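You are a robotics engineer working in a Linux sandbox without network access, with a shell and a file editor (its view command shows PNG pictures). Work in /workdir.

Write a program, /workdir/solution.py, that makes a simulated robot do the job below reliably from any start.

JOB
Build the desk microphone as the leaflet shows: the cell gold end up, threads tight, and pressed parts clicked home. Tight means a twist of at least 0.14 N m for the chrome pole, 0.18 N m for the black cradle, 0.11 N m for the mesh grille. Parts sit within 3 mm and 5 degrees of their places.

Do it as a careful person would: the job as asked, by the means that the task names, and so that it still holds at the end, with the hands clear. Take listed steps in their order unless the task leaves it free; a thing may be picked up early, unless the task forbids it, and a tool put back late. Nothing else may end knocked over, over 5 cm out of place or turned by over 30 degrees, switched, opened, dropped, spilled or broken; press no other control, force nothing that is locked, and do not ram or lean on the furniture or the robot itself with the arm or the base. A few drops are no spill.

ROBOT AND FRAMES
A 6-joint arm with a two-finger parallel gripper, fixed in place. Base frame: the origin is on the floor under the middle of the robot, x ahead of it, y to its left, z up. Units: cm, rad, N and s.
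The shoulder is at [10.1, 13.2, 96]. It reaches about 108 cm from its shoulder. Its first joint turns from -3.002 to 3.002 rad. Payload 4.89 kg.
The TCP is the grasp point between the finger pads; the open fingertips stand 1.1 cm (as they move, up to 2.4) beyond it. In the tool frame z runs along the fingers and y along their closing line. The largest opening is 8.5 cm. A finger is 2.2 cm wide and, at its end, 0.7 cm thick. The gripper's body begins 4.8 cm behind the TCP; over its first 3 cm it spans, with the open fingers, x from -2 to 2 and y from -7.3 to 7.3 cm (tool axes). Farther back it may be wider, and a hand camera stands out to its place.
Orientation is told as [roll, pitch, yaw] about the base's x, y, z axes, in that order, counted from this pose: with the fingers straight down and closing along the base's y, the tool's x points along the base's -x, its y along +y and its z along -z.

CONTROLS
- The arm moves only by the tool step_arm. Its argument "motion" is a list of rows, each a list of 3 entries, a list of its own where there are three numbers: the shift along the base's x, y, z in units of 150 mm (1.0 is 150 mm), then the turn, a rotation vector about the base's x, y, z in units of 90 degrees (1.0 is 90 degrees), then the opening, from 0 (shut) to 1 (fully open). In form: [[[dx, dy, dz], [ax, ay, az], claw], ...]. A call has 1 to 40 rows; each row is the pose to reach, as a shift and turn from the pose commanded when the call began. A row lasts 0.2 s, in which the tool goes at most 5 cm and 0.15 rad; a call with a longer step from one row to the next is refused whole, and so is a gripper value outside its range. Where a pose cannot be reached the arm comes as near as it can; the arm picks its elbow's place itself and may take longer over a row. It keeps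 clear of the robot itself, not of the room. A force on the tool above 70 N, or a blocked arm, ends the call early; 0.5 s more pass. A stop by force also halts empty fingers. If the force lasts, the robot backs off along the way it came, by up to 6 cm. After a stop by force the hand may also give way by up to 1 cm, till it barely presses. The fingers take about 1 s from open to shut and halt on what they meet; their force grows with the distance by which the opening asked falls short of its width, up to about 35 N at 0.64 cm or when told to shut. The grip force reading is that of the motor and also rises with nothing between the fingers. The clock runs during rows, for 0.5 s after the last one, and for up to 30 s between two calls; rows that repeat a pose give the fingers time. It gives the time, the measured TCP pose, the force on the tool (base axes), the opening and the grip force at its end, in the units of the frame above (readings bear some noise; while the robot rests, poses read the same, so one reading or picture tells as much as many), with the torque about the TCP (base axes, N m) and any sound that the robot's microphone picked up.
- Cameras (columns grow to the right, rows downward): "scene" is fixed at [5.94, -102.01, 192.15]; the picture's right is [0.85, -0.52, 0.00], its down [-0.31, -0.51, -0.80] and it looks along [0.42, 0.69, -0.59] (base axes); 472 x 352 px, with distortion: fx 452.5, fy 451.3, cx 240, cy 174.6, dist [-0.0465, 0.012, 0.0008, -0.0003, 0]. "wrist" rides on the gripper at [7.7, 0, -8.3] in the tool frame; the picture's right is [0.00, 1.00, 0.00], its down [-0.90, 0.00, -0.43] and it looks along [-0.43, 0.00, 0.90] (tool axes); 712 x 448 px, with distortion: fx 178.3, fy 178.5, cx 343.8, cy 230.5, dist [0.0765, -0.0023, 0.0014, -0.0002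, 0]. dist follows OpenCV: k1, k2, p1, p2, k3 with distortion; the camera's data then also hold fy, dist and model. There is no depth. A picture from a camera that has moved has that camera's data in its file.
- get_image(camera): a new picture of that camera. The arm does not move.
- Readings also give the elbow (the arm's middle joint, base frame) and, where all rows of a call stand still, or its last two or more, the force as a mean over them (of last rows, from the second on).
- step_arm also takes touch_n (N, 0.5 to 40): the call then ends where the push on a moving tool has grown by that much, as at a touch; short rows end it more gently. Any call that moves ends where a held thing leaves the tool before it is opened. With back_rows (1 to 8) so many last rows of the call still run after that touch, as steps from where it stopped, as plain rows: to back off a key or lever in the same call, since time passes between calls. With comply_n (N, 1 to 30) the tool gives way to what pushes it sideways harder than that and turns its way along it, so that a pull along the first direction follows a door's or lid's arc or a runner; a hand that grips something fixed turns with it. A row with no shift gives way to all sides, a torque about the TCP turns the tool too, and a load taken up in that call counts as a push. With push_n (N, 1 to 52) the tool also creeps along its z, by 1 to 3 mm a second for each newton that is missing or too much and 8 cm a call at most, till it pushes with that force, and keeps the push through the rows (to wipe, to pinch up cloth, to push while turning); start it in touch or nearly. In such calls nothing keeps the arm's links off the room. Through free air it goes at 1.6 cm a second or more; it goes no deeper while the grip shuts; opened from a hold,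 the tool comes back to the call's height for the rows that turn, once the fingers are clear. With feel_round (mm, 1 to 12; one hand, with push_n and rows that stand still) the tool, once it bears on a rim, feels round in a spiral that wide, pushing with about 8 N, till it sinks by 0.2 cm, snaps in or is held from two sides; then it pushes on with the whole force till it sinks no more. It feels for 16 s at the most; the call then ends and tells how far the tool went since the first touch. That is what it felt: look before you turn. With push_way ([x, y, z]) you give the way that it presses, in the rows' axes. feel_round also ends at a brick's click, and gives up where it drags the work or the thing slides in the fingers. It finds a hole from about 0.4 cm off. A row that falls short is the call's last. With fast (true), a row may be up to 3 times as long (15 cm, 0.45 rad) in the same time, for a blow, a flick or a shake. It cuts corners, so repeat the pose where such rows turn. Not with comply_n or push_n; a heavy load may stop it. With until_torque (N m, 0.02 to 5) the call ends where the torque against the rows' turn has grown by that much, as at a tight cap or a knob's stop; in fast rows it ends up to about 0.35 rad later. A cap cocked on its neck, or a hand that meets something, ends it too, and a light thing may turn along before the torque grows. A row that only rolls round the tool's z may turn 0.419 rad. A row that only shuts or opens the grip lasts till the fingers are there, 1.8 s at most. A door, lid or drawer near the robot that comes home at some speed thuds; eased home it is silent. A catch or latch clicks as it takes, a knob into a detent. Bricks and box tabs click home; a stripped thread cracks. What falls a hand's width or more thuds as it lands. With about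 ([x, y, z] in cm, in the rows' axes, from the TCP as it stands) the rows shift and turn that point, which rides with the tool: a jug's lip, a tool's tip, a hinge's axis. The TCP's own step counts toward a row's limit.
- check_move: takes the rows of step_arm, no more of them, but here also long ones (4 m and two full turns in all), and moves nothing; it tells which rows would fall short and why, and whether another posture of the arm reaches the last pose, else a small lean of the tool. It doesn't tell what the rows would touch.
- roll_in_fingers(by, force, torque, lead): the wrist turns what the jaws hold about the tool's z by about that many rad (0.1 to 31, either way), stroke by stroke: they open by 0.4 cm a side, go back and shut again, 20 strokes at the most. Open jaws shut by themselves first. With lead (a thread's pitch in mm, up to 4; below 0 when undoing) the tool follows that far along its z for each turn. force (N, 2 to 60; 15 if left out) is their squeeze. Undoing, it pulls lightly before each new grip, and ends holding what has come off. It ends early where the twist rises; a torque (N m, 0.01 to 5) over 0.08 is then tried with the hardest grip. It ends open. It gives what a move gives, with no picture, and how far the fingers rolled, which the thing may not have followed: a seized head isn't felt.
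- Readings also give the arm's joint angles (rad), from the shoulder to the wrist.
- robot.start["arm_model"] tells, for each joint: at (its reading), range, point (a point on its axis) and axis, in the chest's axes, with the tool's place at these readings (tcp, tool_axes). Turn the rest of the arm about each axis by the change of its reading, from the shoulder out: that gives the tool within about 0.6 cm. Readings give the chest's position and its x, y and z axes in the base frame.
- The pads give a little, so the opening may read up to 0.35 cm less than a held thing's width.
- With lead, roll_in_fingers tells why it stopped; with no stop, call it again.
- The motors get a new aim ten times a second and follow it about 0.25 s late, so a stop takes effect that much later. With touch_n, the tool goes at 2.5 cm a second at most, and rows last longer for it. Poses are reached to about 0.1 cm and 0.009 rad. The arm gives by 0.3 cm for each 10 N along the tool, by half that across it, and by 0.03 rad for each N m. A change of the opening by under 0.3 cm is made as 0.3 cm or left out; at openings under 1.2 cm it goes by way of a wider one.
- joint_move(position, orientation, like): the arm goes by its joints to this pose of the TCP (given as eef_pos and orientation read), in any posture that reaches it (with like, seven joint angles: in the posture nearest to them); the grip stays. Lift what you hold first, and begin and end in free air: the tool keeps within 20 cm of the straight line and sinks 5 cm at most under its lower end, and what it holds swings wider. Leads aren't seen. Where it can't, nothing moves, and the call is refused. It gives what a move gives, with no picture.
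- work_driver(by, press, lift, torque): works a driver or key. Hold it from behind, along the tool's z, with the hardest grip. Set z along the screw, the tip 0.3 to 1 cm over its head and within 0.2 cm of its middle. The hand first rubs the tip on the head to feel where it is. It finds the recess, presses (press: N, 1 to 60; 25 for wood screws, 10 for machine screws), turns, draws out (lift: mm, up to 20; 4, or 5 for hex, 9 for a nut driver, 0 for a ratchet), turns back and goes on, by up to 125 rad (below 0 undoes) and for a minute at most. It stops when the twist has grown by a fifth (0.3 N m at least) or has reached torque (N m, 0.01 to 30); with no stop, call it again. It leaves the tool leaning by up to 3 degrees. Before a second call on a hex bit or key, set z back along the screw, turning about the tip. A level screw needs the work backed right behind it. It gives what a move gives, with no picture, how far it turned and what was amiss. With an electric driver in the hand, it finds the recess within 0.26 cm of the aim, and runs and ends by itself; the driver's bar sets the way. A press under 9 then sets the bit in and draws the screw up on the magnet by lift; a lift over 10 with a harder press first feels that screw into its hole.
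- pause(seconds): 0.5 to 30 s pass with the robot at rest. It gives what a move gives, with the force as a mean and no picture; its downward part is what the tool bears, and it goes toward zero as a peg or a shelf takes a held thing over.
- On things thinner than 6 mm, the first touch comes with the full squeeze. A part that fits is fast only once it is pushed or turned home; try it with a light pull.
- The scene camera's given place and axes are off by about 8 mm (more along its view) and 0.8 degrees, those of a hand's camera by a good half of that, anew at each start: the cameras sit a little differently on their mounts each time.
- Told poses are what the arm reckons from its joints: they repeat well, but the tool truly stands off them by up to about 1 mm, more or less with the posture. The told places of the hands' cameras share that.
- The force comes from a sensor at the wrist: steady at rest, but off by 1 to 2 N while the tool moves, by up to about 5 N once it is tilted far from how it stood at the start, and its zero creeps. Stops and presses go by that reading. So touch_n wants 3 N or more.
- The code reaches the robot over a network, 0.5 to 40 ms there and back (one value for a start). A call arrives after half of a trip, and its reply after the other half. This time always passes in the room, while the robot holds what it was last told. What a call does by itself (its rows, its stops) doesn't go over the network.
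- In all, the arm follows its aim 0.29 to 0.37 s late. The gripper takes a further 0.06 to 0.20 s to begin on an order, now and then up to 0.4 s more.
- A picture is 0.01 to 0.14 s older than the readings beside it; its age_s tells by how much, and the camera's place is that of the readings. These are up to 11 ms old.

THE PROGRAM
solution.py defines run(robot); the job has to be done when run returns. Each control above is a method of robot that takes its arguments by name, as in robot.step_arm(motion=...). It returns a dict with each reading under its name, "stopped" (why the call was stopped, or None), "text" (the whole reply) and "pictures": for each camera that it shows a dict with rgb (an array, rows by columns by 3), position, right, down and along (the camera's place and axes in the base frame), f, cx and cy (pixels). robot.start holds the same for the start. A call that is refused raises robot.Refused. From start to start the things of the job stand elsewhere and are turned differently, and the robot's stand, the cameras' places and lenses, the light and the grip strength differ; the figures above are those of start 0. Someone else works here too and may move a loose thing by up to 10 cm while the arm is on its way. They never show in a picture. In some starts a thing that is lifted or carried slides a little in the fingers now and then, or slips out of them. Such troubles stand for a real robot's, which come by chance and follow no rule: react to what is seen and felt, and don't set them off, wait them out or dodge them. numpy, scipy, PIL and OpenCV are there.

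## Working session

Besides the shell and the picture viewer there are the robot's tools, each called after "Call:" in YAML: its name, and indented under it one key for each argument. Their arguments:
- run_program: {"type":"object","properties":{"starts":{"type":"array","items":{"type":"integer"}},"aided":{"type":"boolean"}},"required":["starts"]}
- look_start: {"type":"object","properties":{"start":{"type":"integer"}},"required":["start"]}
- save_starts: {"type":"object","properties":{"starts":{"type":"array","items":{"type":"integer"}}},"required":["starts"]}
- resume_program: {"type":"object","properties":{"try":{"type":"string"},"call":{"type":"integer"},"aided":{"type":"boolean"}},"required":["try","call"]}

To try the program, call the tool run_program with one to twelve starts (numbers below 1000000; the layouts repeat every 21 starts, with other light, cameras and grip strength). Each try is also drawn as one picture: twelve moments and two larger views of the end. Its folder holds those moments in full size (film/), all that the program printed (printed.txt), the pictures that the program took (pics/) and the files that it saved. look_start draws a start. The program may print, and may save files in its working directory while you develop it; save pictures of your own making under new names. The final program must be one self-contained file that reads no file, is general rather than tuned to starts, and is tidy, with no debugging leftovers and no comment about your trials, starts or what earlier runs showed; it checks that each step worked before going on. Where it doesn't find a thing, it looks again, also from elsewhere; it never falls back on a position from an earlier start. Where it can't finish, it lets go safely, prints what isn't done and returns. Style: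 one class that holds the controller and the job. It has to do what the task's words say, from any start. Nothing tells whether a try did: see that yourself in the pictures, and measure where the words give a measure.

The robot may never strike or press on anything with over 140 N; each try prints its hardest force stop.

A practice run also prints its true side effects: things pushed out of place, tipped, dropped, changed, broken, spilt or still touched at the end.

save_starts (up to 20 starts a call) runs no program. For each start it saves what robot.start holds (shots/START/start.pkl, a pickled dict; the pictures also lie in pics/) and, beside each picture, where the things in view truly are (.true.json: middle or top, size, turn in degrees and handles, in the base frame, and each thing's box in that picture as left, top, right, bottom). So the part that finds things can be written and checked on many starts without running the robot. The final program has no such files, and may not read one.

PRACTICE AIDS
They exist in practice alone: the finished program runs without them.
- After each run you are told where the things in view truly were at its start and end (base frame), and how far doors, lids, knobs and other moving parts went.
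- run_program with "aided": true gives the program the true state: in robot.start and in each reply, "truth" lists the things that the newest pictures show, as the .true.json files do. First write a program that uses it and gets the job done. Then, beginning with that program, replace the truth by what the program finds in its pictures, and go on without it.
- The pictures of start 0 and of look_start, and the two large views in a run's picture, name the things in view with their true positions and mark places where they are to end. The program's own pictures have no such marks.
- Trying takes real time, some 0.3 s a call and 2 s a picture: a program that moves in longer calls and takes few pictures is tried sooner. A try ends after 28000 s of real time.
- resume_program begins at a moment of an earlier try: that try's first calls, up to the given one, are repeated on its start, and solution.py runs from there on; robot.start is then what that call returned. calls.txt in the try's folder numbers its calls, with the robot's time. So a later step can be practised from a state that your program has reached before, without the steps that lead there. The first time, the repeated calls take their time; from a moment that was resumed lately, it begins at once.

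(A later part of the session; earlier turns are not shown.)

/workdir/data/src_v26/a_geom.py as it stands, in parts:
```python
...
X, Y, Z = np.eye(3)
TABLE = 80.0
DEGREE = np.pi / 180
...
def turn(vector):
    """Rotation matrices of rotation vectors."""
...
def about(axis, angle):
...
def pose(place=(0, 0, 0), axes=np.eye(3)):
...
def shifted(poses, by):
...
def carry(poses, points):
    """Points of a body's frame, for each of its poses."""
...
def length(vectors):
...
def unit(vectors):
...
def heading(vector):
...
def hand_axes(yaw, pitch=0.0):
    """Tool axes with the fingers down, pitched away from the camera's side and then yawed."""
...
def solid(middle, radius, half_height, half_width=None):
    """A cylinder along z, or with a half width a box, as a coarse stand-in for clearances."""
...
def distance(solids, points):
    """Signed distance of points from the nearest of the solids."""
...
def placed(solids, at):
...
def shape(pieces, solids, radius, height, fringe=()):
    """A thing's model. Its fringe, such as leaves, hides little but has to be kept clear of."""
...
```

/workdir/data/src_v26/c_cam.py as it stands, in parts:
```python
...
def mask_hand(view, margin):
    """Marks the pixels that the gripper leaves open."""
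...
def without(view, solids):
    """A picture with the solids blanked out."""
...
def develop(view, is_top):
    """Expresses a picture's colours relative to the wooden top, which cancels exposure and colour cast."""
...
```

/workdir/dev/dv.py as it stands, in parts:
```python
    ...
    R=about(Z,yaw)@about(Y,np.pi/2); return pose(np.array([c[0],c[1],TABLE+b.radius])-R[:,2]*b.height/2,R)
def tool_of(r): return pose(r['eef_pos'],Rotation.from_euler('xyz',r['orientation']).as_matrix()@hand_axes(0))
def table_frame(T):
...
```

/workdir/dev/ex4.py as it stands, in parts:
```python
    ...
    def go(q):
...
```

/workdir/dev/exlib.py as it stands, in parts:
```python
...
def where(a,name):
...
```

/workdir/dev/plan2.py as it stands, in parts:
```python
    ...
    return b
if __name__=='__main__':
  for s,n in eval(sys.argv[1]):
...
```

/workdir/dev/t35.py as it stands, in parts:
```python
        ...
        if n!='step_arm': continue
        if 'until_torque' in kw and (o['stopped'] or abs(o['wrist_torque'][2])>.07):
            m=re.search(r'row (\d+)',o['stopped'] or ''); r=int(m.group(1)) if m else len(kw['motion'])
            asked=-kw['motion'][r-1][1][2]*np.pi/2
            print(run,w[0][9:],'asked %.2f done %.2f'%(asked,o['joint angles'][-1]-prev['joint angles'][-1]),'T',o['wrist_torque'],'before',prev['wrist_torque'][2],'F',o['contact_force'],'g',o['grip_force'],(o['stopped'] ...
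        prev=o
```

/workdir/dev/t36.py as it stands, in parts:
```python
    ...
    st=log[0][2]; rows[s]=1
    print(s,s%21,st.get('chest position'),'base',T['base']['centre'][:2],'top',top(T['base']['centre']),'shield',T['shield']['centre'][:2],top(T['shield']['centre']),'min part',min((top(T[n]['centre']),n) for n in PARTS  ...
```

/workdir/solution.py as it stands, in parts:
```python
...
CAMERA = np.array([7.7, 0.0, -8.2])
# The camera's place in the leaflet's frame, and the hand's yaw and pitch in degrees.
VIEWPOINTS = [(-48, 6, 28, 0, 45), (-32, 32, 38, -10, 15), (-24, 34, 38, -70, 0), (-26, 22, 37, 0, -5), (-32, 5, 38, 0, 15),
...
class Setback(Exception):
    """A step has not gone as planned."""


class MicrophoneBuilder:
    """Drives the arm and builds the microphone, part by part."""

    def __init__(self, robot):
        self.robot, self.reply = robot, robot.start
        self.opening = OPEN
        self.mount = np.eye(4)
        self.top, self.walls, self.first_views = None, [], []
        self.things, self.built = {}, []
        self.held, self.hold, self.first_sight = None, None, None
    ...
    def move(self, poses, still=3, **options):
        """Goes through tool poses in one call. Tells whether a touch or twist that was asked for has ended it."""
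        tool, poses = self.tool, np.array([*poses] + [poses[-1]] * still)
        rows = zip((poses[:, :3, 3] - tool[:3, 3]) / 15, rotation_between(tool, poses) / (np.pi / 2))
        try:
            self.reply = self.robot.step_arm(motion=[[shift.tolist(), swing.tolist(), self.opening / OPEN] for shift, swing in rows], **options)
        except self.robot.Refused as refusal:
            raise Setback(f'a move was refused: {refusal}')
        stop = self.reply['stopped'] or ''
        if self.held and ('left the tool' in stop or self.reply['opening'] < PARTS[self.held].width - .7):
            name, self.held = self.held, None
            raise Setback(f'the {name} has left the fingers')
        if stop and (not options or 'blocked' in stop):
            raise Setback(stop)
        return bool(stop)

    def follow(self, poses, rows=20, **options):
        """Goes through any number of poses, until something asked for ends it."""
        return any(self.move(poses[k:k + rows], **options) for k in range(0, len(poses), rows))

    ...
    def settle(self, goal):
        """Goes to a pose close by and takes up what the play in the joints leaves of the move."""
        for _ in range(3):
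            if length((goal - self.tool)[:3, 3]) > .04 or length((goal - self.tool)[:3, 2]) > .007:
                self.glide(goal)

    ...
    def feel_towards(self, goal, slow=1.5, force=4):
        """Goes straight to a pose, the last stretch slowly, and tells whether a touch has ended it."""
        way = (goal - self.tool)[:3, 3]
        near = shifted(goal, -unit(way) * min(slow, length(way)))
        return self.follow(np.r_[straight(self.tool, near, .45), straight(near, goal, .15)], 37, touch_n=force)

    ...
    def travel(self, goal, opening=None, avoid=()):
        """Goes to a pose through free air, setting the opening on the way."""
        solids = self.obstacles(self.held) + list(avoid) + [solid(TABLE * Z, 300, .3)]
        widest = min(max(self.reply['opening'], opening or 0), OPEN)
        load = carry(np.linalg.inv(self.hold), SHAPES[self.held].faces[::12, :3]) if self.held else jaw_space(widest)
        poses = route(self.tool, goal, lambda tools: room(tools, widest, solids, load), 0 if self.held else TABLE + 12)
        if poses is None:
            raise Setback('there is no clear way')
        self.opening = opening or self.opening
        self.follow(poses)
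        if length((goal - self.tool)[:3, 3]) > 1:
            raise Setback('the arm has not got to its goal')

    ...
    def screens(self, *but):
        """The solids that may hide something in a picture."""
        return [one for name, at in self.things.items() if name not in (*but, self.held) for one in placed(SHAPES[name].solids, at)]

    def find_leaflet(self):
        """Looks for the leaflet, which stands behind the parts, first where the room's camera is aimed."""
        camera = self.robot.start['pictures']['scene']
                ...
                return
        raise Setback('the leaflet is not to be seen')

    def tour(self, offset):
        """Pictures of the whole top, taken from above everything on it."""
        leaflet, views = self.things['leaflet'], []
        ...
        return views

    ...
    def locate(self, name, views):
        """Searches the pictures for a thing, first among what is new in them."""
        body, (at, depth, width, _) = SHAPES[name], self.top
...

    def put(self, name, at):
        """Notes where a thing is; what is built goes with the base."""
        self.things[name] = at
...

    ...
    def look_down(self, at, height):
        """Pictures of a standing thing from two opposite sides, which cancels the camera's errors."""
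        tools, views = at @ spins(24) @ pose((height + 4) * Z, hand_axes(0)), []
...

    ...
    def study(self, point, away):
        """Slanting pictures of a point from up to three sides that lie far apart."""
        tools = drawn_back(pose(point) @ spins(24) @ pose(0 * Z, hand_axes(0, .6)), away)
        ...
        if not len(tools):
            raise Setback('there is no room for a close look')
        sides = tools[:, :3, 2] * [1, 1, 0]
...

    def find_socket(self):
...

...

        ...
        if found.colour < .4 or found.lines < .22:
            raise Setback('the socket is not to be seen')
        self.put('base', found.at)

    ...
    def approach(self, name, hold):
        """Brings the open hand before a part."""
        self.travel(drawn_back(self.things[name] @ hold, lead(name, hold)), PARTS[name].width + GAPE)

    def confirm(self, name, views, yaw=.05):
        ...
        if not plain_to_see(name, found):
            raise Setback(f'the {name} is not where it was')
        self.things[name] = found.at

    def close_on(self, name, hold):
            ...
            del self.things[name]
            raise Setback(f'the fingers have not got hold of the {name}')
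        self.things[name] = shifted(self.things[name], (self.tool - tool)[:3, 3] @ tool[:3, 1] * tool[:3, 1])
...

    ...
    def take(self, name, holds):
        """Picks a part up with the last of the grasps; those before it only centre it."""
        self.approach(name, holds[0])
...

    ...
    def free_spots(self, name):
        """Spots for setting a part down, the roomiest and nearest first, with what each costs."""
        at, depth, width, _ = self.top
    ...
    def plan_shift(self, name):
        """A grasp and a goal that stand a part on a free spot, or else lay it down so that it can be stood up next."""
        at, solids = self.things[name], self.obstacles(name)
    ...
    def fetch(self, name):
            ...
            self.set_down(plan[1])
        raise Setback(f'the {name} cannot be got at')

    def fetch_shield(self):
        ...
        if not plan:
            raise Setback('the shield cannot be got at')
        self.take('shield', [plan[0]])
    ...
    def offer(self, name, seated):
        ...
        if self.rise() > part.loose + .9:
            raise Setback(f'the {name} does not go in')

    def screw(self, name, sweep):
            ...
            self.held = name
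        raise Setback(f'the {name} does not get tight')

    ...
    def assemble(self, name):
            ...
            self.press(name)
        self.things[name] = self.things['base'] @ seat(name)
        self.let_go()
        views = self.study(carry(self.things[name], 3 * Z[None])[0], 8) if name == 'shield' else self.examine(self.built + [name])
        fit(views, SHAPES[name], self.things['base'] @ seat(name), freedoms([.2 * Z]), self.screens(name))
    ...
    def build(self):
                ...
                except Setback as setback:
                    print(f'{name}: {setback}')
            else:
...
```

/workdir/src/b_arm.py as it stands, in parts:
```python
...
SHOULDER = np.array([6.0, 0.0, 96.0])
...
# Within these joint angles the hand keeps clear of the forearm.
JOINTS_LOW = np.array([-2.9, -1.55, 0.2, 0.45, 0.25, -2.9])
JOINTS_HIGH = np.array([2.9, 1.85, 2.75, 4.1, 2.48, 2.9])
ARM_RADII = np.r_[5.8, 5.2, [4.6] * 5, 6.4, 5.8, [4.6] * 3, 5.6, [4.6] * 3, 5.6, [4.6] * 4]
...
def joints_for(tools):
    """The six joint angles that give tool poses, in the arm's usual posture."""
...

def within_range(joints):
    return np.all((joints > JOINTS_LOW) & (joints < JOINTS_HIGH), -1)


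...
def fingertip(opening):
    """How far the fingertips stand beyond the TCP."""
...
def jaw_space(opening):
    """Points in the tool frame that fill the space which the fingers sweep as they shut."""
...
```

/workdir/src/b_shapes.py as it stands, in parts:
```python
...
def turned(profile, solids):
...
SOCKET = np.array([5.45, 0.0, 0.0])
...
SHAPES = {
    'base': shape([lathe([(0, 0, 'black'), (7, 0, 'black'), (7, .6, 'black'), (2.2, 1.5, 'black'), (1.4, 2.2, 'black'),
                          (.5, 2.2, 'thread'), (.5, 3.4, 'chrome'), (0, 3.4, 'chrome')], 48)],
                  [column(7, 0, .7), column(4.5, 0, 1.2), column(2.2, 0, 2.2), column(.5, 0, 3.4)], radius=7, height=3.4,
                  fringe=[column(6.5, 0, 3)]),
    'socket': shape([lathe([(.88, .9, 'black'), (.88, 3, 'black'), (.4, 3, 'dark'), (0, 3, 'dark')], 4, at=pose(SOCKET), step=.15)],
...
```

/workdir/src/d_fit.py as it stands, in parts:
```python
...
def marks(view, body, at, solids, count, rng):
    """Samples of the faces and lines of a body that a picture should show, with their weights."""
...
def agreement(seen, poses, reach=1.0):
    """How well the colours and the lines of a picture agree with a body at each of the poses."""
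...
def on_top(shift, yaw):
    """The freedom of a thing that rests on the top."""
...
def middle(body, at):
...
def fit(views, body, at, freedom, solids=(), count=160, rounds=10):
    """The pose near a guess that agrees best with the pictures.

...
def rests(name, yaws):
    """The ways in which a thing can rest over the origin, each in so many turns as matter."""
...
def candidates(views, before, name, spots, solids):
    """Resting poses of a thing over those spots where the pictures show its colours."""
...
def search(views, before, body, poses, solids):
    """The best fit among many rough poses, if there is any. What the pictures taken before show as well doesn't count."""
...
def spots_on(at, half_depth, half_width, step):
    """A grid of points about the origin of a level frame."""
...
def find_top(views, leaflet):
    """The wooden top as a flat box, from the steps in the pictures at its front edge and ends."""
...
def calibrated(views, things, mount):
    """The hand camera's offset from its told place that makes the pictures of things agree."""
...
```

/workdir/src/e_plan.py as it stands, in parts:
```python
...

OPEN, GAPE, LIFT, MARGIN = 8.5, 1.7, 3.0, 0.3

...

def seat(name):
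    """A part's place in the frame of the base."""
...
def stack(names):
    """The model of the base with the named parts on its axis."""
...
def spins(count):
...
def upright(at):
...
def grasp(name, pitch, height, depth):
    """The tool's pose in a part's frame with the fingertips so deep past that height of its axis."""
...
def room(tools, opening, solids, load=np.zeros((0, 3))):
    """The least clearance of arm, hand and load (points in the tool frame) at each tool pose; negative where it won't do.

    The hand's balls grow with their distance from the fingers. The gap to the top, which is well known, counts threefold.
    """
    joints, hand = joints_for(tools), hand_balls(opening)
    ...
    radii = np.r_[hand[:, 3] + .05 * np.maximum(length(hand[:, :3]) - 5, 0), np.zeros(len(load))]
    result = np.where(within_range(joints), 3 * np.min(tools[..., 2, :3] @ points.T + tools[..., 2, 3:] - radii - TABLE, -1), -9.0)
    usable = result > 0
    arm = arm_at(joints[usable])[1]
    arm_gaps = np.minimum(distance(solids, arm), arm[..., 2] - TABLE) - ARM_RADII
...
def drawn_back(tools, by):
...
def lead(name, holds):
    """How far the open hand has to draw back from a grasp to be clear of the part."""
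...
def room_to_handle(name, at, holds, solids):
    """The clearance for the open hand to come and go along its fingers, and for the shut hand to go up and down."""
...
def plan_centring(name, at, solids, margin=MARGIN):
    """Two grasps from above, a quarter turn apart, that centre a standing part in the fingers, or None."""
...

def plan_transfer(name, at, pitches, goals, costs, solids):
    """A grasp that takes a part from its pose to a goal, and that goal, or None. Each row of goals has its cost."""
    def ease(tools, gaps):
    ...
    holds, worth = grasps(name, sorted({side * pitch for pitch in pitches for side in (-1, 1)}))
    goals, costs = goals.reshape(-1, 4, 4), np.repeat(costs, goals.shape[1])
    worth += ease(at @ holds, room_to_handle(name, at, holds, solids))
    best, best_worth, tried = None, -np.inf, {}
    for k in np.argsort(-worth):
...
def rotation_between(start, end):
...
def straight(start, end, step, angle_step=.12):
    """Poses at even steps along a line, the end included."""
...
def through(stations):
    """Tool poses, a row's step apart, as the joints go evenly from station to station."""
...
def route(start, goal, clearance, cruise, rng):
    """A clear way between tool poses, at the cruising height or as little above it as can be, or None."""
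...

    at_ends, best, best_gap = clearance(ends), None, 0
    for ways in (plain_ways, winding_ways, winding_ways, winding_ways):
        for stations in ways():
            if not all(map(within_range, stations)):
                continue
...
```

```bash
cd /workdir; python - <<'E'
def sub(path, old, new):
    s=open(path).read(); assert s.count(old)==1, (path, old, s.count(old)); open(path,'w').write(s.replace(old,new))
s=open('src/e_plan.py').read(); i=s.index('    at_ends, best, best_gap = clearance(ends), None, 0')
s=s[:i]+'''    at_ends, best, least_lack = clearance(ends), None, np.inf
    for ways in (plain_ways, winding_ways, winding_ways, winding_ways) * bool(at_ends[1] > 0):
        for stations in ways():
            poses = through([joints_for(start), *stations, joints_for(goal)])
            away = length(poses[:, None, :3, 3] - ends[:, :3, 3])
            gaps, ramp = clearance(poses), np.min(at_ends + .2 * away, 1) - .25
            lack = np.max(np.minimum(ramp, 2) - gaps)
            if lack <= 0:
                return poses
            if lack < least_lack and np.all(gaps > np.minimum(ramp, .4)):
                best, least_lack = poses, lack
        if best is not None and ways is winding_ways:
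            break
    return best
'''
open('src/e_plan.py','w').write(s)
sub('src/e_plan.py','''        for stations in ways():
''','''        for stations in (way for way in ways() if all(leeway(joints) > 0 for joints in way)):
''')
sub('src/b_arm.py','''def within_range(joints):
    return np.all((joints > JOINTS_LOW) & (joints < JOINTS_HIGH), -1)
''','''def leeway(joints):
    """How far the joints are from the nearest end of their ranges."""
    return np.minimum(joints - JOINTS_LOW, JOINTS_HIGH - joints).min(-1)


def first_in_reach(tools):
    """The first of the tool poses that the arm reaches with ease, or else the last."""
    return next((tool for tool in tools if leeway(joints_for(tool)) > .04), tools[-1])
''')
sub('src/b_arm.py','[-2.9, -1.55, 0.2, 0.45, 0.25, -2.9]','[-2.9, -1.55, 0.12, 0.45, 0.25, -2.92]')
sub('src/b_arm.py','[2.9, 1.85, 2.75, 4.1, 2.48, 2.9]','[2.9, 1.85, 2.75, 4.1, 2.5, 2.92]')
sub('src/e_plan.py','''    result = np.where(within_range(joints), 3 * np.min(tools[..., 2, :3] @ points.T + tools[..., 2, 3:] - radii - TABLE, -1), -9.0)
    usable = result > 0
''','''    result = np.minimum(20 * leeway(joints), 3 * np.min(tools[..., 2, :3] @ points.T + tools[..., 2, 3:] - radii - TABLE, -1))
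    usable = result > -1
''')
sub('src/e_plan.py','''    The hand's balls grow with their distance from the fingers. The gap to the top, which is well known, counts threefold.
''','''    The hand's balls grow with their distance from the fingers. The gap to the top, which is well known, counts threefold,
    and the joints' leeway counts as a gap too.
''')
s=open('src/e_plan.py').read(); i=s.index('OPEN, GAPE'); j=s.index('def seat(')
s=s[:i]+'''OPEN, GAPE, LIFT, SLIDE, MARGIN = 8.5, 1.7, 3.0, 3.5, 0.3


def spec(width, stretch, tip, seat, loose, fixing, tight=0.0, shut=0.0, probe=0.0):
    """What the hand has to know of a part.

    width, stretch: the width by which it is held, and the stretch of its axis that has this width
    tip: the height of the fingertips on it when it is held from above
    seat, loose: the height of its foot over the top when it is fixed, and how far above that it rests before
    tight: the least twist for its thread
    shut, probe: the openings that hold it and that touch its top
    """
    return SimpleNamespace(width=width, stretch=stretch, tip=tip, seat=seat, loose=loose, fixing=fixing, tight=tight, shut=shut, probe=probe)


PARTS = {
    'pole': spec(2.2, (0, 6), 2.6, 2.2, .6, 'screw', tight=.14),
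    'ring': spec(3.2, (0, .9), .2, 8.2, 0, 'lay', shut=2.9, probe=1.8),
    'cradle': spec(4.8, (1.4, 4.2), 1.3, 9.1, .6, 'screw', tight=.18, probe=3.6),
    'barrel': spec(3.8, (.3, 6.9), 3.2, 10.9, .15, 'press'),
    'cell': spec(1.4, (0, 5), 3.7, 15.5, .3, 'lay'),
    'capsule': spec(2.8, (0, 3), .5, 18.7, .15, 'press'),
    'grille': spec(4.3, (0, 4.2), .6, 17.85, .4, 'screw', tight=.11),
    'shield': spec(1.6, (1.4, 4.4), 2.0, 1.7, .25, 'press'),
}


'''+s[j:]
open('src/e_plan.py','w').write(s)
sub('src/e_plan.py','''def plan_transfer(name, at, pitches, goals, costs, solids):
    """A grasp that takes a part from its pose to a goal, and that goal, or None. Each row of goals has its cost."""''','''def plan_transfer(name, at, pitches, goals, costs, solids, whim):
    """A grasp that takes a part from its pose to a goal, and that goal, or None.

    Each row of goals has its cost. The whim gives random numbers that vary the choice.
    """''')
sub('src/e_plan.py','''    goals, costs = goals.reshape(-1, 4, 4), np.repeat(costs, goals.shape[1])
    worth += ease(at @ holds, room_to_handle(name, at, holds, solids))
''','''    goals, costs = goals.reshape(-1, 4, 4), np.repeat(costs + whim(len(costs)), goals.shape[1])
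    worth += ease(at @ holds, room_to_handle(name, at, holds, solids)) + whim(len(holds))
''')
E
cat > src/f_job.py <<'E'


# ---------------------------------------------------------------- the job

CAMERA = np.array([7.7, 0.0, -8.2])
# The camera's place in the leaflet's frame, and the hand's yaw and pitch in degrees.
VIEWPOINTS = [(-48, 6, 28, 0, 45), (-32, 32, 38, -10, 15), (-24, 34, 38, -70, 0), (-26, 22, 37, 0, -5), (-32, 5, 38, 0, 15),
              (-26, -15, 38, 0, 0), (-32, -28, 38, 10, 15), (-24, -36, 38, 70, 0)]
SEARCH_ORDER = [('base', 'fern', 'books', 'cradle', 'capsule', 'ring'), ('shield', 'pen pot', 'block', 'barrel', 'grille', 'cell', 'pole')]
ATTEMPTS = 6
DOWN = [0, 0, -1]


def plain_to_see(name, found):
    """Whether a fit shows the thing; the microphone's parts have to show their lines as well as their colours."""
    return found.quality > 2.2 and found.lines > .22 if name in ('base', *PARTS) else found.colour > .3


class Setback(Exception):
    """A step has not gone as planned."""


class MicrophoneBuilder:
    """Drives the arm and builds the microphone, part by part."""

    def __init__(self, robot):
        self.robot, self.reply, self.rng = robot, robot.start, np.random.default_rng(0)
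        self.opening = OPEN
        self.mount = np.eye(4)                          # the hand camera's offset from its told place
        self.top, self.walls, self.first_views = None, [], []
        self.things, self.built = {}, []
        self.held, self.hold, self.gripped = None, None, 0    # the part in the hand, the tool's pose in its frame, the opening on it
        self.offered, self.clicked, self.setbacks = False, False, 0    # how it stands with the part whose turn it is

    # ------------------------------------------------------------ moving

    @property
    def tool(self):
        return pose(self.reply['eef_pos'], Rotation.from_euler('xyz', self.reply['orientation']).as_matrix() @ hand_axes(0))

    def move(self, poses, still=3, **options):
        """Goes through tool poses in one call. Tells whether a touch or twist that was asked for has ended it."""
        tool, poses = self.tool, np.array([*poses] + [poses[-1]] * still)
        rows = zip((poses[:, :3, 3] - tool[:3, 3]) / 15, rotation_between(tool, poses) / (np.pi / 2))
        try:
            self.reply = self.robot.step_arm(motion=[[shift.tolist(), swing.tolist(), self.opening / OPEN] for shift, swing in rows], **options)
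        except self.robot.Refused as refusal:
            raise Setback(f'a move was refused: {refusal}')
        stop, opening = self.reply['stopped'] or '', self.reply['opening']
        self.clicked |= self.offered and 'snap' in self.reply['text']
        if self.held and ('left the tool' in stop or opening < self.gripped - .45):
            name, self.gripped = self.held, opening
            if opening < self.opening + .3:
                self.held = None
                del self.things[name]
            raise Setback(f'the {name} has slipped')
        if stop and (not options or 'blocked' in stop) or 'leant' in self.reply['text']:
            raise Setback(stop or 'the arm has met something')
        if not options and length((poses[-1] - self.tool)[:3, 3]) > 1:
            raise Setback('the arm has fallen short')
        return bool(stop)

    def follow(self, poses, rows=20, **options):
        """Goes through any number of poses, until something asked for ends it."""
        return any(self.move(poses[k:k + rows], **options) for k in range(0, len(poses), rows))

    def glide(self, goal):
        self.follow(straight(self.tool, goal, 1.5))

    def settle(self, goal):
        """Goes to a pose close by and takes up what the play in the joints leaves of the move."""
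        for _ in range(3):
            if length((goal - self.tool)[:3, 3]) > .04 or length((goal - self.tool)[:3, 2]) > .007:
                self.glide(goal)

    def feel_towards(self, goal, slow=1.5, force=4):
        """Goes straight to a pose, the last stretch slowly, and tells whether a touch has ended it."""
        way = (goal - self.tool)[:3, 3]
        near = shifted(goal, -unit(way) * min(slow, length(way)))
        return self.follow(np.r_[straight(self.tool, near, .45), straight(near, goal, .15)], 37, touch_n=force)

    def press(self, force):
        """Pushes slowly down on what the tool bears on, until the force is reached."""
        self.follow(straight(self.tool, shifted(self.tool, -(.5 + .03 * force) * Z), .05), 37, touch_n=force)

    def rolled(self, angle, step):
        """The poses, in stretches that suit a call, by which the tool turns about its own axis."""
        count = int(abs(angle) / step) + 1
        for rows in np.array_split(np.arange(count), int(abs(angle) / min(2.4, 34 * step)) + 1):
            yield self.tool @ pose(0 * Z, about(Z, angle / count * np.arange(1, len(rows) + 1)))

    def grip(self, opening):
        self.opening = opening
        self.move([self.tool], 0)

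    def obstacles(self, *but):
        return self.walls + [one for name, at in self.things.items() if name not in but for one in placed(SHAPES[name].bulk, at)]

    def travel(self, goal, opening=None, avoid=()):
        """Goes to a pose through free air, setting the opening on the way. Room is left for a held part to slide."""
        solids, opening = self.obstacles(self.held) + list(avoid), self.opening if opening is None else opening
        widest = min(max(self.reply['opening'], opening), OPEN)
        load = carry(np.linalg.inv(self.hold), SHAPES[self.held].faces[::12, :3]) if self.held else jaw_space(widest)

        def clearance(tools):
            gaps = room(tools, widest, solids + [solid(TABLE * Z, 300, .3)], load)
            if self.held:
                return np.minimum(gaps, np.maximum(distance(solids, carry(tools, load) - SLIDE * Z).min(-1) + 1.6, 1))
            return gaps

        poses = route(self.tool, goal, clearance, 0 if self.held else TABLE + 12, self.rng)
        if poses is None:
            raise Setback('there is no clear way')
        self.opening = opening
        self.follow(poses)

    # ------------------------------------------------------------ looking

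    def look(self, is_top=None):
        picture = self.robot.get_image(camera='wrist')['pictures']['wrist']
        told = pose(picture['position'], np.column_stack([picture[key] for key in ('right', 'down', 'along')]))
        view = SimpleNamespace(rgb=picture['rgb'], told=told, at=told @ self.mount, dist=[float(k) for k in picture['dist']],
                               lens=[float(picture[key]) for key in ('f', 'fy', 'cx', 'cy')], tool=self.tool, opening=self.reply['opening'])
        mask_hand(view, .15)
        develop(view, is_top or self.before_leaflet)
        return view

    def before_leaflet(self, points):
        ahead, aside, _ = carry(np.linalg.inv(self.things['leaflet']), points).T
        return (ahead > -29) & (ahead < -10) & (abs(aside) < 45)

    def screens(self, *but):
        """The solids that may hide something in a picture."""
        return [one for name, at in self.things.items() if name not in (*but, self.held) for one in placed(SHAPES[name].solids, at)]

    def find_leaflet(self):
        """Looks for the leaflet, which stands behind the parts, first where the room's camera is aimed."""
        camera = self.robot.start['pictures']['scene']
        aim = camera['position'] + (TABLE - camera['position'][2]) / camera['along'][2] * np.array(camera['along'])
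        for swing in (0, .3, -.3, .7, -.7):
            spot = SHOULDER + about(Z, swing) @ (aim - SHOULDER)
            bearing = heading(spot - SHOULDER)
            self.travel(pose(SHOULDER + about(Z, bearing) @ [55, 0, 26], hand_axes(bearing, .45)), OPEN)
            view = self.look(lambda points: length(points - spot) < 25)
            spots = spots_on(pose(spot, about(Z, bearing)) @ pose(20 * X), 30, 45, 2)
            found = search([view], [], SHAPES['leaflet'], pose(spots[:, None], about(Z, bearing + np.arange(-.7, .7, .08))).reshape(-1, 4, 4), [])
            if found and found.colour > .4 and found.lines > .25:
                self.things['leaflet'] = found.at
                return
        raise Setback('the leaflet is not to be seen')

    def tour(self, offset):
        """Pictures of the whole top, taken from above everything on it."""
        leaflet, views = self.things['leaflet'], []
        for *place, yaw, pitch in VIEWPOINTS:
            tool = leaflet @ pose(place + offset, hand_axes(yaw * DEGREE, pitch * DEGREE)) @ pose(-CAMERA)
            while joints_for(tool)[2] < .35:
                tool = shifted(tool, unit((SHOULDER - tool[:3, 3]) * [1, 1, 0]))
            self.travel(tool, OPEN, [solid(leaflet @ pose(-12 * X), 22, 24.5, 90)] * bool(views))
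            views.append(self.look())
        return views

    def survey(self, name):
        """Finds the top and everything on it but a part that may be on the base, and looks from elsewhere for what is missing."""
        if 'leaflet' not in self.things:
            self.find_leaflet()
        skipped = [name] * (self.offered and name != 'shield')
        for offset in ([0, 0, 0], [4, 9, 0], [-3, -9, 0]):
            self.take_stock(self.tour(np.array(offset)), skipped)
            if all(part in self.things or part in skipped for part in ('base', *PARTS)):
                return
        for needed in ('base', name):
            if needed not in (*self.things, *skipped):
                self.setbacks += ATTEMPTS // 3
                raise Setback(f'the {needed} is not to be seen')

    def take_stock(self, views, skipped):
        self.put('leaflet', self.refit('leaflet', views, .8).at)
        at, depth, width, _ = self.top = self.top or find_top(views, self.things['leaflet'])
        self.walls = [solid(at @ pose((depth + 20) * X), 20, 200, 200)] + [solid(at @ pose(side * (width + 19) * Y), 200, 200, 20) for side in (-1, 1)]
        for name in [name for name in self.things if name not in ('leaflet', *self.built)]:
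            if name in skipped or not plain_to_see(name, self.refit(name, views, .2)):
                self.forget(name)
        for names in SEARCH_ORDER:
            for name in names:
                if name not in (*self.things, *self.built, *skipped):
                    self.locate(name, views)
            small = {name: at for name, at in self.things.items() if name == 'base' or name in PARTS}
            self.mount = calibrated(views, small, self.mount)
            for view in views + self.first_views:
                view.at = view.told @ self.mount
                mask_hand(view, .1)
            for name in [name for name in self.things if name not in self.built]:
                self.put(name, self.refit(name, views, .2).at)
        self.first_views = self.first_views or views

    def locate(self, name, views):
        """Searches the pictures for a thing, first among what is new in them."""
        body, (at, depth, width, _) = SHAPES[name], self.top
        spots = spots_on(at, depth, width - 5, max(.6, body.radius / 4))
        if name == 'block' and 'shield' in self.things and upright(self.things['shield']):
            spots = spots[length(spots - self.things['shield'][:3, 3]) < 7]
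        views = [without(view, self.screens('block', 'books')) for view in views]
        for before in [self.first_views] * bool(self.first_views) + [[]]:
            found = search(views, before, body, candidates(views, before, name, spots, self.obstacles()), self.screens())
            if found and plain_to_see(name, found):
                return self.put(name, found.at)

    def put(self, name, at):
        """Notes where a thing is; what is built goes with the base."""
        self.things[name] = at
        if name == 'base':
            self.things.update({part: at @ seat(part) for part in self.built})

    def forget(self, name):
        for lost in [name] + self.built * (name == 'base'):
            del self.things[lost]

    def refit(self, name, views, shift, yaw=.05):
        at = self.things[name]
        round_and_upright = name not in ('shield', 'block', 'books', 'leaflet') and abs(at[2, 2]) > .95
        return fit(views, SHAPES[name], at, on_top(shift, 0 if round_and_upright else yaw), self.screens(name))

    def confirm(self, name, views, shift=.3, yaw=.05):
        """A thing's pose as pictures from close up show it."""
        found = self.refit(name, views, shift, yaw)
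        if not plain_to_see(name, found):
            raise Setback(f'the {name} is not where it was')
        return found.at

    def overhead(self, at, height):
        """Poses of the tool all round an axis, so high over its foot, leaning as little as the reach allows."""
        leans = turn(np.outer(np.arange(0, .5, .04), unit(np.cross(at[:3, 3] - SHOULDER, Z) * [1, 1, 0])))
        return first_in_reach(pose(at[:3, 3] + height * Z, leans @ hand_axes(heading(at[:3, 3])))) @ spins(24)

    def look_down(self, at, height):
        """Pictures of a standing thing from two opposite sides, which cancels the camera's errors."""
        tools, views = self.overhead(at, height + 4), []
        gaps, rolls = np.minimum(room(tools, OPEN, self.obstacles()), 2), joints_for(tools)[:, 5]
        first = np.argmax(np.minimum(gaps, np.roll(gaps, 12)) - .1 * abs(abs(rolls) - np.pi / 2) - .01 * abs(rolls - joints_for(self.tool)[5]))
        for tool in tools[[first, first - 12]]:
            self.travel(tool, OPEN)
            views.append(self.look())
        return views

    def examine(self, name):
        """Measures the axis of the base with what is built on it, and with the next part if that has been offered."""
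        names = [self.built] + [self.built + [name]] * (self.offered and name != 'shield')
        for _ in range(3):
            base = self.things['base']
            views = self.look_down(base, stack(names[-1]).height)
            fits = max(([fit([view], stack(parts), base, on_top(.15, 0), self.screens('base', *names[-1]), 400) for view in views]
                        for parts in names), key=lambda pair: sum(found.score for found in pair))
            if not all(plain_to_see('base', found) for found in fits):
                break
            self.put('base', np.mean([found.at for found in fits], 0))
            if length((self.things['base'] - base)[:3, 3]) < .35:
                return
        raise Setback('the base is not where it was')

    def study(self, point, away):
        """Slanting pictures of a point from up to three sides that lie far apart."""
        tools = drawn_back(pose(point) @ spins(24) @ pose(0 * Z, hand_axes(0, .6)), away)
        tools = tools[room(tools, 6, self.obstacles(), jaw_space(6)) > 1.5]
        if not len(tools):
            raise Setback('there is no room for a close look')
        sides = tools[:, :3, 2] * [1, 1, 0]
        apart = length(sides[:, None] - sides) ** .5
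        trio = np.unravel_index(np.argmax(apart[:, :, None] + apart[:, None] + apart), apart.shape + (len(tools),))
        views = []
        for tool in sorted(tools[list(set(trio))], key=lambda tool: joints_for(tool)[5]):
            self.travel(tool, 6)
            views.append(self.look())
        return views

    def find_socket(self):
        """Finds which way the base is turned."""
        body, base = SHAPES['socket'], self.things['base']
        views, screens = self.study(base[:3, 3] + 2 * Z, 15), self.screens()

        def score(at):
            seen = [marks(view, body, at, screens, 200, self.rng) for view in views]
            colours, lines = np.sum([agreement(one, at, 1.5) for one in seen], 0)
            return colours / sum(one.area.sum() + 1 for one in seen) + 8 * lines / sum(one.span.sum() + 1 for one in seen)

        base = max(base @ spins(90), key=score)
        views += self.study(carry(base, SOCKET + 2.5 * Z[None])[0], 7)
        found = fit(views, body, base, on_top(0, .02), screens, 400)
        if not plain_to_see('base', found):
            raise Setback('the socket is not to be seen')
        self.put('base', found.at)

    # ------------------------------------------------------------ taking and setting down

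    def approach(self, name, hold):
        """Brings the open hand before a part."""
        self.travel(drawn_back(self.things[name] @ hold, lead(name, hold)), PARTS[name].width + GAPE)

    def close_on(self, name, hold):
        part, tool = PARTS[name], self.things[name] @ hold
        before = drawn_back(tool, lead(name, hold) - .5)
        self.settle(before)
        blocked = self.feel_towards(tool, .6) and length((tool - self.tool)[:3, 3]) > .35
        if not blocked:
            self.grip(part.shut)
        if blocked or not -.45 < self.reply['opening'] - part.width < .25:
            self.grip(part.width + GAPE)
            self.glide(before)
            self.forget(name)
            raise Setback(f'the fingers have not got hold of the {name}')
        self.things[name] = shifted(self.things[name], (self.tool - tool)[:3, 3] @ tool[:3, 1] * tool[:3, 1])
        self.held, self.hold, self.gripped = name, np.linalg.inv(self.things[name]) @ self.tool, self.reply['opening']

    def let_go(self):
        name, self.held = self.held, None
        self.grip(PARTS[name].width + GAPE)
        self.glide(drawn_back(self.tool, lead(name, self.hold)))

    def take(self, name, holds):
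        """Picks a part up with the last of the grasps; those before it only centre it."""
        self.approach(name, holds[0])
        seen = self.confirm(name, [self.look()])
        if name != 'shield' and length((seen - self.things[name])[:3, 3]) > .35:
            self.things[name] = seen
        for hold, following in zip(holds, holds[1:]):
            self.close_on(name, hold)
            self.let_go()
            self.approach(name, following)
        self.close_on(name, holds[-1])
        self.glide(shifted(self.tool, LIFT * Z))

    def set_down(self, goal, height=LIFT):
        """Carries the held part over a goal, lowers it till it bears and lets go."""
        name, tool = self.held, goal @ self.hold
        self.travel(first_in_reach(shifted(tool, np.outer(np.arange(height, 1, -.5), Z))))
        self.feel_towards(shifted(tool, -Z), 2)
        if name == 'shield' and self.tool[2, 3] > tool[2, 3] + .5:
            self.feel_round()
        self.things[name], self.offered = goal, False
        self.let_go()

    def whim(self, count):
        """Random numbers that vary the plans, more so after each setback."""
        return .25 * self.setbacks * self.rng.random(count)

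    def free_spots(self, name):
        """Spots for setting a part down, the roomiest and nearest first, with what each costs."""
        at, depth, width, _ = self.top
        spots = spots_on(at, depth - 5, width - 6, 2)
        spots = spots[length((spots - SHOULDER)[:, :2]) < 88]
        gaps = distance(self.obstacles(name), spots[:, None] + np.outer([.5, 4, 9], Z)).min(1) - SHAPES[name].radius
        costs = .5 * np.maximum(6 - gaps, 0) + .03 * length(spots - self.things[name][:3, 3])
        best = [k for k in np.argsort(costs) if gaps[k] > 1.5]
        return spots[best], costs[best]

    def plan_shift(self, name):
        """A grasp and a goal that stand a part on a free spot, or else lay it down so that it can be stood up next."""
        at, solids = self.things[name], self.obstacles(name)
        spots, costs = self.free_spots(name)
        keep = list(islice((k for k, spot in enumerate(spots) if plan_centring(name, pose(spot), solids, .45) is not None), 20))
        goals = pose(spots[keep])[:, None] @ spins(16)
        plan = plan_transfer(name, at, (0, 12, 24, 35, 45, 55, 65, 80), goals, costs[keep], solids, self.whim)
        if plan or name == 'ring':
            return plan
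        goals, costs = (pose(spots[:60])[:, None] @ rests(name, 12)[1]).reshape(-1, 4, 4), np.repeat(costs[:60], 12)
        raising = grasp(name, 50 * DEGREE, np.mean(PARTS[name].stretch), -.5)
        keep = np.flatnonzero(room_to_handle(name, goals, raising, solids) > 1.3)[:80]
        return plan_transfer(name, at, (60, 75, 83, 90, 97, 105, 120, 135), goals[keep, None] @ spins(48), costs[keep], solids, self.whim)

    def shift(self, name):
        plan = self.plan_shift(name)
        if not plan:
            raise Setback(f'the {name} cannot be got at')
        self.take(name, [plan[0]])
        self.set_down(plan[1])

    def fetch(self, name):
        """Takes a round part from above, centred, and gives its place on the base. It is first stood up where that is needed."""
        for _ in range(4):
            holds = plan_centring(name, self.things[name], self.obstacles(name))
            if holds is not None:
                self.take(name, holds)
                places = self.sweep(name, self.hold)
                nearest = np.argmin(length(rotation_between(self.things[name], self.things['base'] @ places)))
                return places[0 if PARTS[name].fixing == 'screw' else nearest]
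            self.shift(name)
        raise Setback(f'the {name} cannot be stood up')

    def fetch_shield(self):
        """Takes the shield by its sleeve in a way that suits the socket, and gives its place on the base."""
        self.find_socket()
        base, at = self.things['base'], self.things['shield']
        views = self.look_down(at, SHAPES['shield'].height) if upright(at) else self.study(carry(at, 3 * Z[None])[0], 10)
        at = self.things['shield'] = self.confirm('shield', views)
        solids = self.obstacles('shield', 'base') + placed(SHAPES['base'].solids + SHAPES['socket'].solids, base)
        plan = plan_transfer('shield', at, (30, 37, 45, 55) if upright(at) else (45, 55, 65, 75), (base @ seat('shield') @ spins(2))[None],
                             np.zeros(1), solids, self.whim)
        if not plan:
            raise Setback('the shield cannot be got at')
        self.take('shield', [plan[0]])
        return np.linalg.inv(base) @ plan[1]

    # ------------------------------------------------------------ fitting

    def rise(self):
        """How far the held part is above its seat, or if it has slid, how far it would be."""
        return (self.tool @ np.linalg.inv(self.hold))[2, 3] - TABLE - PARTS[self.held].seat

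    def overlap(self, name):
        """How far a part goes over or into what bears it."""
        return (SHAPES['socket'] if name == 'shield' else stack(self.built)).height - PARTS[name].seat

    def sweep(self, name, hold):
        """A part's places on the base over the longest clear turn of the hand that holds it, in the screwing sense."""
        roll = joints_for(self.things['base'] @ seat(name) @ hold)[5]
        places = seat(name) @ pose(0 * Z, about(Z, roll - np.arange(-2.8, 2.81, .07)))
        clear = room(self.things['base'] @ places @ hold, PARTS[name].width + GAPE, self.obstacles(name, 'base', *self.built)) > .8
        places = max(np.split(places[clear], np.flatnonzero(np.diff(np.flatnonzero(clear)) > 1) + 1), key=len)
        if len(places) < 12:
            raise Setback('there is no room round the base')
        return places

    def feel_round(self):
        self.move([self.tool], push_n=8, feel_round=4, push_way=DOWN)
        self.move([self.tool], 8, push_n=1, push_way=DOWN)

    def twist(self):
        return abs(self.reply['wrist_torque'][2])

    def screw(self, name, angle):
        """Turns the part between the fingers on by up to an angle, and tells whether that has made it tight."""
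        aim = PARTS[name].tight + .07
        for poses in self.rolled(angle, .07):
            if self.move(poses, 2, push_n=6, until_torque=max(aim - self.twist(), .03)) or self.twist() > aim:
                return self.twist() > PARTS[name].tight + .03
        return False

    def engage(self, name, stroke, weight):
        """Tells whether the held part, which bears on something, is in. Where its height leaves a doubt, it is tried."""
        part = PARTS[name]
        if part.fixing == 'screw':
            self.screw(name, stroke)
            here = self.tool
            self.move(straight(here, shifted(here, .4 * Z), .1), 4)
            pull = weight - self.reply['contact_force'][2]
            self.glide(shifted(self.tool, -.25 * Z))
            return pull > 2.5
        if self.rise() < part.loose + .17 and name != 'shield':
            return True
        if part.fixing == 'press':
            self.press(27)
            self.move([self.tool], 8, push_n=1, push_way=DOWN)
            return self.clicked
        return self.rise() < self.overlap(name) - .5

    def offer(self, name):
        """Fetches a part and leaves it in its place on the base, where it still has to be fixed."""
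        place, over = self.fetch_shield() if name == 'shield' else self.fetch(name), self.overlap(name)
        seated, slack = self.things['base'] @ place @ self.hold, PARTS[name].stretch[1] - PARTS[name].tip
        stroke = .035 * len(self.sweep(name, self.hold)) if PARTS[name].fixing == 'screw' else 0
        self.offered = True
        self.travel(first_in_reach(shifted(seated, np.outer(over + np.arange(slack + .7, .6, -.2), Z))))
        weight = self.reply['contact_force'][2]
        held = placed(SHAPES[name].solids, self.tool @ np.linalg.inv(self.hold))
        if length((self.confirm('base', [without(self.look(), held)]) - self.things['base'])[:3, 3]) > .8:
            raise Setback('the base is not where it was')
        if not self.feel_towards(shifted(seated, (over + .6) * Z), .3):
            self.settle(shifted(seated, (over + .6) * Z))
            if not self.feel_towards(shifted(seated, -.7 * Z), over + 1.3):
                raise Setback(f'the {name} does not come to bear')
        if not self.engage(name, stroke, weight):
            self.feel_round()
            if not self.engage(name, stroke, weight):
                raise Setback(f'the {name} does not go in')
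        self.things[name] = self.things['base'] @ place
        self.let_go()

    def tighten(self, name):
        """Screws a part home stroke by stroke."""
        part, hold = PARTS[name], grasp(name, 0, PARTS[name].tip + PARTS[name].loose / 2, 0)
        places = self.things['base'] @ self.sweep(name, hold)
        stroke, self.things[name] = .07 * (len(places) - 1), places[0]
        self.approach(name, hold)
        self.close_on(name, hold)
        self.held, first = None, joints_for(self.tool)[5]
        for _ in range(int(6 * 2 * np.pi / stroke) + 1):
            tight = self.screw(name, stroke)
            self.grip(part.width + GAPE)
            if tight:
                return self.glide(drawn_back(self.tool, lead(name, hold)))
            for poses in self.rolled(first - joints_for(self.tool)[5], .35):
                self.move(poses, 2)
            self.settle(places[0] @ hold)
            self.grip(part.shut)
        raise Setback(f'the {name} does not get tight')

    def gauge(self, name, force=0):
        """Feels with the fingertips how far a part's top is above where it belongs, after a push if a force is given."""
        part, base = PARTS[name], self.things['base']
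        height = part.seat + SHAPES[name].height + fingertip(part.probe)
        tools = pose(base[:3, 3] + height * Z, hand_axes(0)) @ spins(24)
        tool = tools[np.argmax(np.minimum(room(tools, OPEN, self.obstacles(name, 'base', *self.built)), 2)
                               - .1 * abs(joints_for(tools)[:, 5] - joints_for(self.tool)[5]))]
        above = first_in_reach(shifted(tool, np.outer(np.arange(min(self.overlap(name), 2.5) + .8, .5, -.2), Z)))
        self.things.pop(name, None)
        self.travel(above)
        self.grip(part.probe)
        touched = self.feel_towards(shifted(tool, -.6 * Z), 2)
        if touched and force and self.tool[2, 3] - tool[2, 3] < 1:
            self.press(force)
            self.move([self.tool], 8, push_n=2, push_way=DOWN)
        rise = self.tool[2, 3] - tool[2, 3] if touched else -np.inf
        self.glide(above)
        return rise

    def fix(self, name):
        """Tightens or presses a part that has been offered, and makes sure that it is home."""
        part = PARTS[name]
        self.examine(name)
        rise = self.gauge(name, 36 * (part.fixing == 'press' and not self.clicked))
        if rise < -.45:
            self.offered = False
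            raise Setback(f'the {name} is not on the base')
        if rise > part.loose + .25:
            self.things[name] = shifted(self.things['base'] @ seat(name), rise * Z)
            self.shift(name)
            raise Setback(f'the {name} was not in its place')
        if part.fixing == 'screw':
            self.tighten(name)
            self.examine(name)
            rise = self.gauge(name)
        if abs(rise) > .25 + .2 * (part.fixing == 'lay') or part.fixing == 'press' and not self.clicked:
            raise Setback(f'the {name} is not home')

    def back_off(self):
        """Puts back what is held, or lets go of it where it is fast, and opens the hand."""
        if self.held and self.offered and self.rise() < self.overlap(self.held) + SLIDE and self.feel_towards(shifted(self.tool, LIFT * Z), .6, 5):
            self.let_go()
        elif self.held:
            self.set_down(self.things[self.held], LIFT + SLIDE)
        elif self.opening < self.reply['opening'] - .3:
            self.grip(min(self.reply['opening'] + GAPE, OPEN))

    def assemble(self, name):
        if self.setbacks or not self.built:
            self.back_off()
            self.survey(name)
            if name == 'shield' or not self.offered:
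                self.examine(name)
        if name == 'shield':
            if not self.clicked:
                self.offer(name)
            self.confirm(name, self.look_down(self.things[name], SHAPES[name].height), .1)
        else:
            if not self.offered:
                self.offer(name)
            self.fix(name)
        self.built.append(name)
        self.put('base', self.things['base'])

    def retire(self):
        """Puts down what is held and takes the hand away from the work."""
        for _ in range(3):
            try:
                self.back_off()
                bearing = heading(self.tool[:3, 3] - SHOULDER)
                return self.travel(pose(SHOULDER + about(Z, bearing) @ [55, 0, 22], hand_axes(bearing)))
            except Setback as setback:
                print(f'while retiring: {setback}')

    def build(self):
        for name in PARTS:
            self.offered, self.clicked, self.setbacks = False, False, 0
            while name not in self.built and self.setbacks < ATTEMPTS:
                try:
                    self.assemble(name)
                except Setback as setback:
                    self.setbacks += 1
                    print(f'{name}: {setback}')
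            if name not in self.built:
                break
        self.retire()
        missing = [name for name in PARTS if name not in self.built]
        print(f'Not done: {", ".join(missing)}.' if missing else 'The microphone is built.')


def run(robot):
    MicrophoneBuilder(robot).build()
E
grep -n "within_range\|ARM_RADIUS" src/*.py; ./mk.sh dev
```

```text
1477 solution.py
```

```bash
cd /workdir; cat > dev/ed.py <<'E'
def sub(path, old, new):
    path='/workdir/src/'+path; s=open(path).read(); assert s.count(old)==1, (path, old, s.count(old)); open(path,'w').write(s.replace(old,new))
def between(path, a, b, new):
    path='/workdir/src/'+path; s=open(path).read(); assert s.count(a)==1,(a,s.count(a)); i=s.index(a); j=s.index(b,i+1); open(path,'w').write(s[:i]+new+s[j:])
E
cd dev; python - <<'E'
from ed import *
J='f_job.py'
sub(J,'''        stop, opening = self.reply['stopped'] or '', self.reply['opening']
''','''        stop = self.reply['stopped'] or ''
''')
between(J,"        if self.held and ('left the tool' in stop","        if stop and (not options",'''        if self.held and ('left the tool' in stop or self.reply['opening'] < self.gripped - .45):
            name, self.reply = self.held, self.robot.pause(seconds=.5)
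            self.gripped = self.reply['opening']
            if self.gripped < self.opening + .3:
                self.held = None
                self.forget(name)
            raise Setback(f'the {name} has slipped')
''')
sub(J,"        if len(places) < 12:","        if len(places) < (12 if PARTS[name].fixing == 'screw' else 1):")
sub(J,"        self.offered = True\n","        self.offered, self.clicked = True, False\n")
sub(J,"        self.things.pop(name, None)\n        self.travel(above)","        self.travel(above)")
sub(J,"self.tool[2, 3] - tool[2, 3] < 1:","self.tool[2, 3] - tool[2, 3] < part.loose + .25:")
sub(J,'''        self.examine(name)
        rise = self.gauge(name, 36''','''        self.things[name] = self.things['base'] @ seat(name)
        self.examine(name)
        rise = self.gauge(name, 36''')
sub(J,'''            self.offered = False
            raise Setback(f'the {name} is not on''','''            self.offered = False
            self.forget(name)
            raise Setback(f'the {name} is not on''')
between(J,"    def back_off(self):","    def assemble(",'''    def back_off(self):
        """Puts back what is held, or lets go of it where it is fast, and opens the hand."""
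        name = self.held
        if name:
            at = self.tool @ np.linalg.inv(self.hold)
            on_base = self.offered and length((at - self.things['base'] @ seat(name))[:2, 3]) < 2
            lift = self.overlap(name) + SLIDE + 1 - self.rise() if on_base else LIFT
            if self.feel_towards(first_in_reach(shifted(self.tool, np.outer(np.linspace(max(lift, .5), .5, 12), Z))), .3, 5) and on_base:
                self.things[name] = at
                self.let_go()
            else:
                self.set_down(self.things[name], LIFT + SLIDE)
        elif self.opening < self.reply['opening'] - .3:
            self.grip(min(self.reply['opening'] + GAPE, OPEN))

''')
E
cat > mock.py <<'E'
"""mock.py layouts seeds : kinematic run of the whole job on (perturbed) true layouts"""
import dv
from dv import *
W=poses()
def fake_fit(views,body,at,*a,**k): return SimpleNamespace(at=at,score=1,area=999,colour=2,lines=.5,quality=6)
dv.fit=fake_fit; dv.without=lambda v,s:v
class Mock(MicrophoneBuilder):
    low=9
    def put_tool(self,t):
        self.reply.update(eef_pos=t[:3,3].copy(),orientation=Rotation.from_matrix(t[:3,:3]@hand_axes(0).T).as_euler('xyz'))
    def move(self,poses,still=3,**o):
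        P=np.array([self.tool,*poses]); self.rows+=len(P)+still; self.calls+=1
        if leeway(joints_for(P)).min()<-.03: self.notes.append('RANGE %s %s'%(sys._getframe(2).f_code.co_name+'/'+sys._getframe(3).f_code.co_name,np.round(joints_for(P)[leeway(joints_for(P)).argmin()],2)))
        self.put_tool(P[-1]); self.reply['opening']=max(self.opening,PARTS[self.name].width if sys._getframe(2).f_code.co_name in('close_on','tighten') or self.held else 0); return False
    def feel_towards(self,goal,slow=1.5,force=4):
        c=sys._getframe(1).f_code.co_name; up={'set_down':1,'gauge':.6,'offer':.7*(slow>1)}.get(c,0)
        self.move([shifted(goal,up*Z)]); return up>0
    def look(self,*a): return None
    def take_stock(self,*a): pass
    def engage(self,*a): self.clicked=True; return True
    def screw(self,name,angle): self.notes+=['stroke %s %.1f'%(name,angle)]*(angle<3); return True
    def find_socket(self):
        base=self.things['base']; self.study(base[:3,3]+2*Z,15); self.study(carry(base,SOCKET+2.5*Z[None])[0],7)
    def assemble(self,name): self.name=name; super().assemble(name)
    def set_down(self,goal,*a): self.notes+=['lay '+self.name]*(not upright(goal)); super().set_down(goal,*a)
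def world(s,seed):
    rng=np.random.default_rng(seed*100+s); P,T=survey(s); A=dict(W[s]); top=table_frame(T)@pose((-10.7,-15,0))
    if seed:
        G=pose(A['base'][:3,3])@pose([*rng.uniform([-4,-5],[min(4,89.5-A['base'][0,3]),5]),0],about(Z,rng.uniform(-.06,.06)))@pose(-A['base'][:3,3])
        A={n:G@a for n,a in A.items()}; top=G@top; A['base']=A['base']@pose(0*Z,about(Z,rng.uniform(0,7)))
        for n in list(PARTS)[:-1]:
            for k in range(200):
                c=middle(SHAPES[n],A[n])*[1,1,0]; far=rng.random()<.15
                a=pose(c+about(Z,rng.uniform(0,7))@X*(rng.uniform(5,10) if far else rng.uniform(0,2)))@pose(0*Z,about(Z,rng.uniform(0,7)))@pose(-c)@A[n]
                S=[o for m,b in A.items() if m!=n for o in placed(SHAPES[m].bulk,b)]; pts=carry(a,SHAPES[n].faces[::9,:3])
                if distance(S,pts).min()>2 and distance([solid(top,18,50,67)],pts).max()<0: A[n]=a; break
    return A,top
def trial(s,seed):
    class R: start=dict(eef_pos=np.array([58.8,-2.5,111.6]),orientation=np.zeros(3),opening=8.5,contact_force=[0,0,0])
    b=Mock(R); b.things,at=world(s,seed); b.notes=[]; b.rows=b.calls=0; depth,width=20.7,69; b.top=solid(at,depth,0,width)
    b.walls=[solid(at @ pose((depth + 20) * X), 20, 200, 200)] + [solid(at @ pose(side * (width + 19) * Y), 200, 200, 20) for side in (-1, 1)]
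    dv.print=lambda t:b.notes.append(t) if 'is built' not in t else None
    t0=time.time(); b.build(); return b,time.time()-t0
if __name__=='__main__':
    for seed in eval(sys.argv[2]):
        for s in eval(sys.argv[1]):
            b,t=trial(s,seed); sys.stdout.write('%d/%d %.0fs rows %d %s\n'%(s,seed,t,b.rows,'; '.join(dict.fromkeys(b.notes)))); sys.stdout.flush()
E
export OMP_NUM_THREADS=1; (python mock.py "range(0,21,2)" "[0]" > /tmp/m0.txt 2>&1 & python mock.py "range(1,21,2)" "[0]" > /tmp/m1.txt 2>&1; wait); cat /tmp/m0.txt /tmp/m1.txt | cut -c1-300
```

```text
0/0 14s rows 2963 lay barrel
2/0 23s rows 3097 lay barrel
4/0 9s rows 2587 
6/0 25s rows 3076 
8/0 15s rows 3352 shield: there is no clear way
10/0 31s rows 5228 lay grille; shield: there is no clear way
12/0 16s rows 2901 lay barrel; lay grille
14/0 24s rows 2950 lay grille
16/0 16s rows 2804 lay pole
18/0 30s rows 4666 lay pole; lay barrel; shield: there is no clear way
20/0 38s rows 3809 lay grille; shield: there is no clear way
1/0 26s rows 3737 lay pole; lay barrel; shield: there is no clear way
3/0 15s rows 2937 lay barrel
5/0 15s rows 4067 lay grille; shield: there is no room for a close look; Not done: shield.
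7/0 30s rows 3298 lay pole; lay barrel
9/0 21s rows 3063 lay pole; lay barrel
11/0 25s rows 3751 lay pole; lay grille; shield: there is no clear way
13/0 16s rows 3035 lay pole; lay barrel
15/0 26s rows 3160 lay pole; lay grille
17/0 19s rows 3594 lay grille; shield: there is no clear way
19/0 24s rows 3914 lay barrel; lay grille; shield: there is no clear way
```

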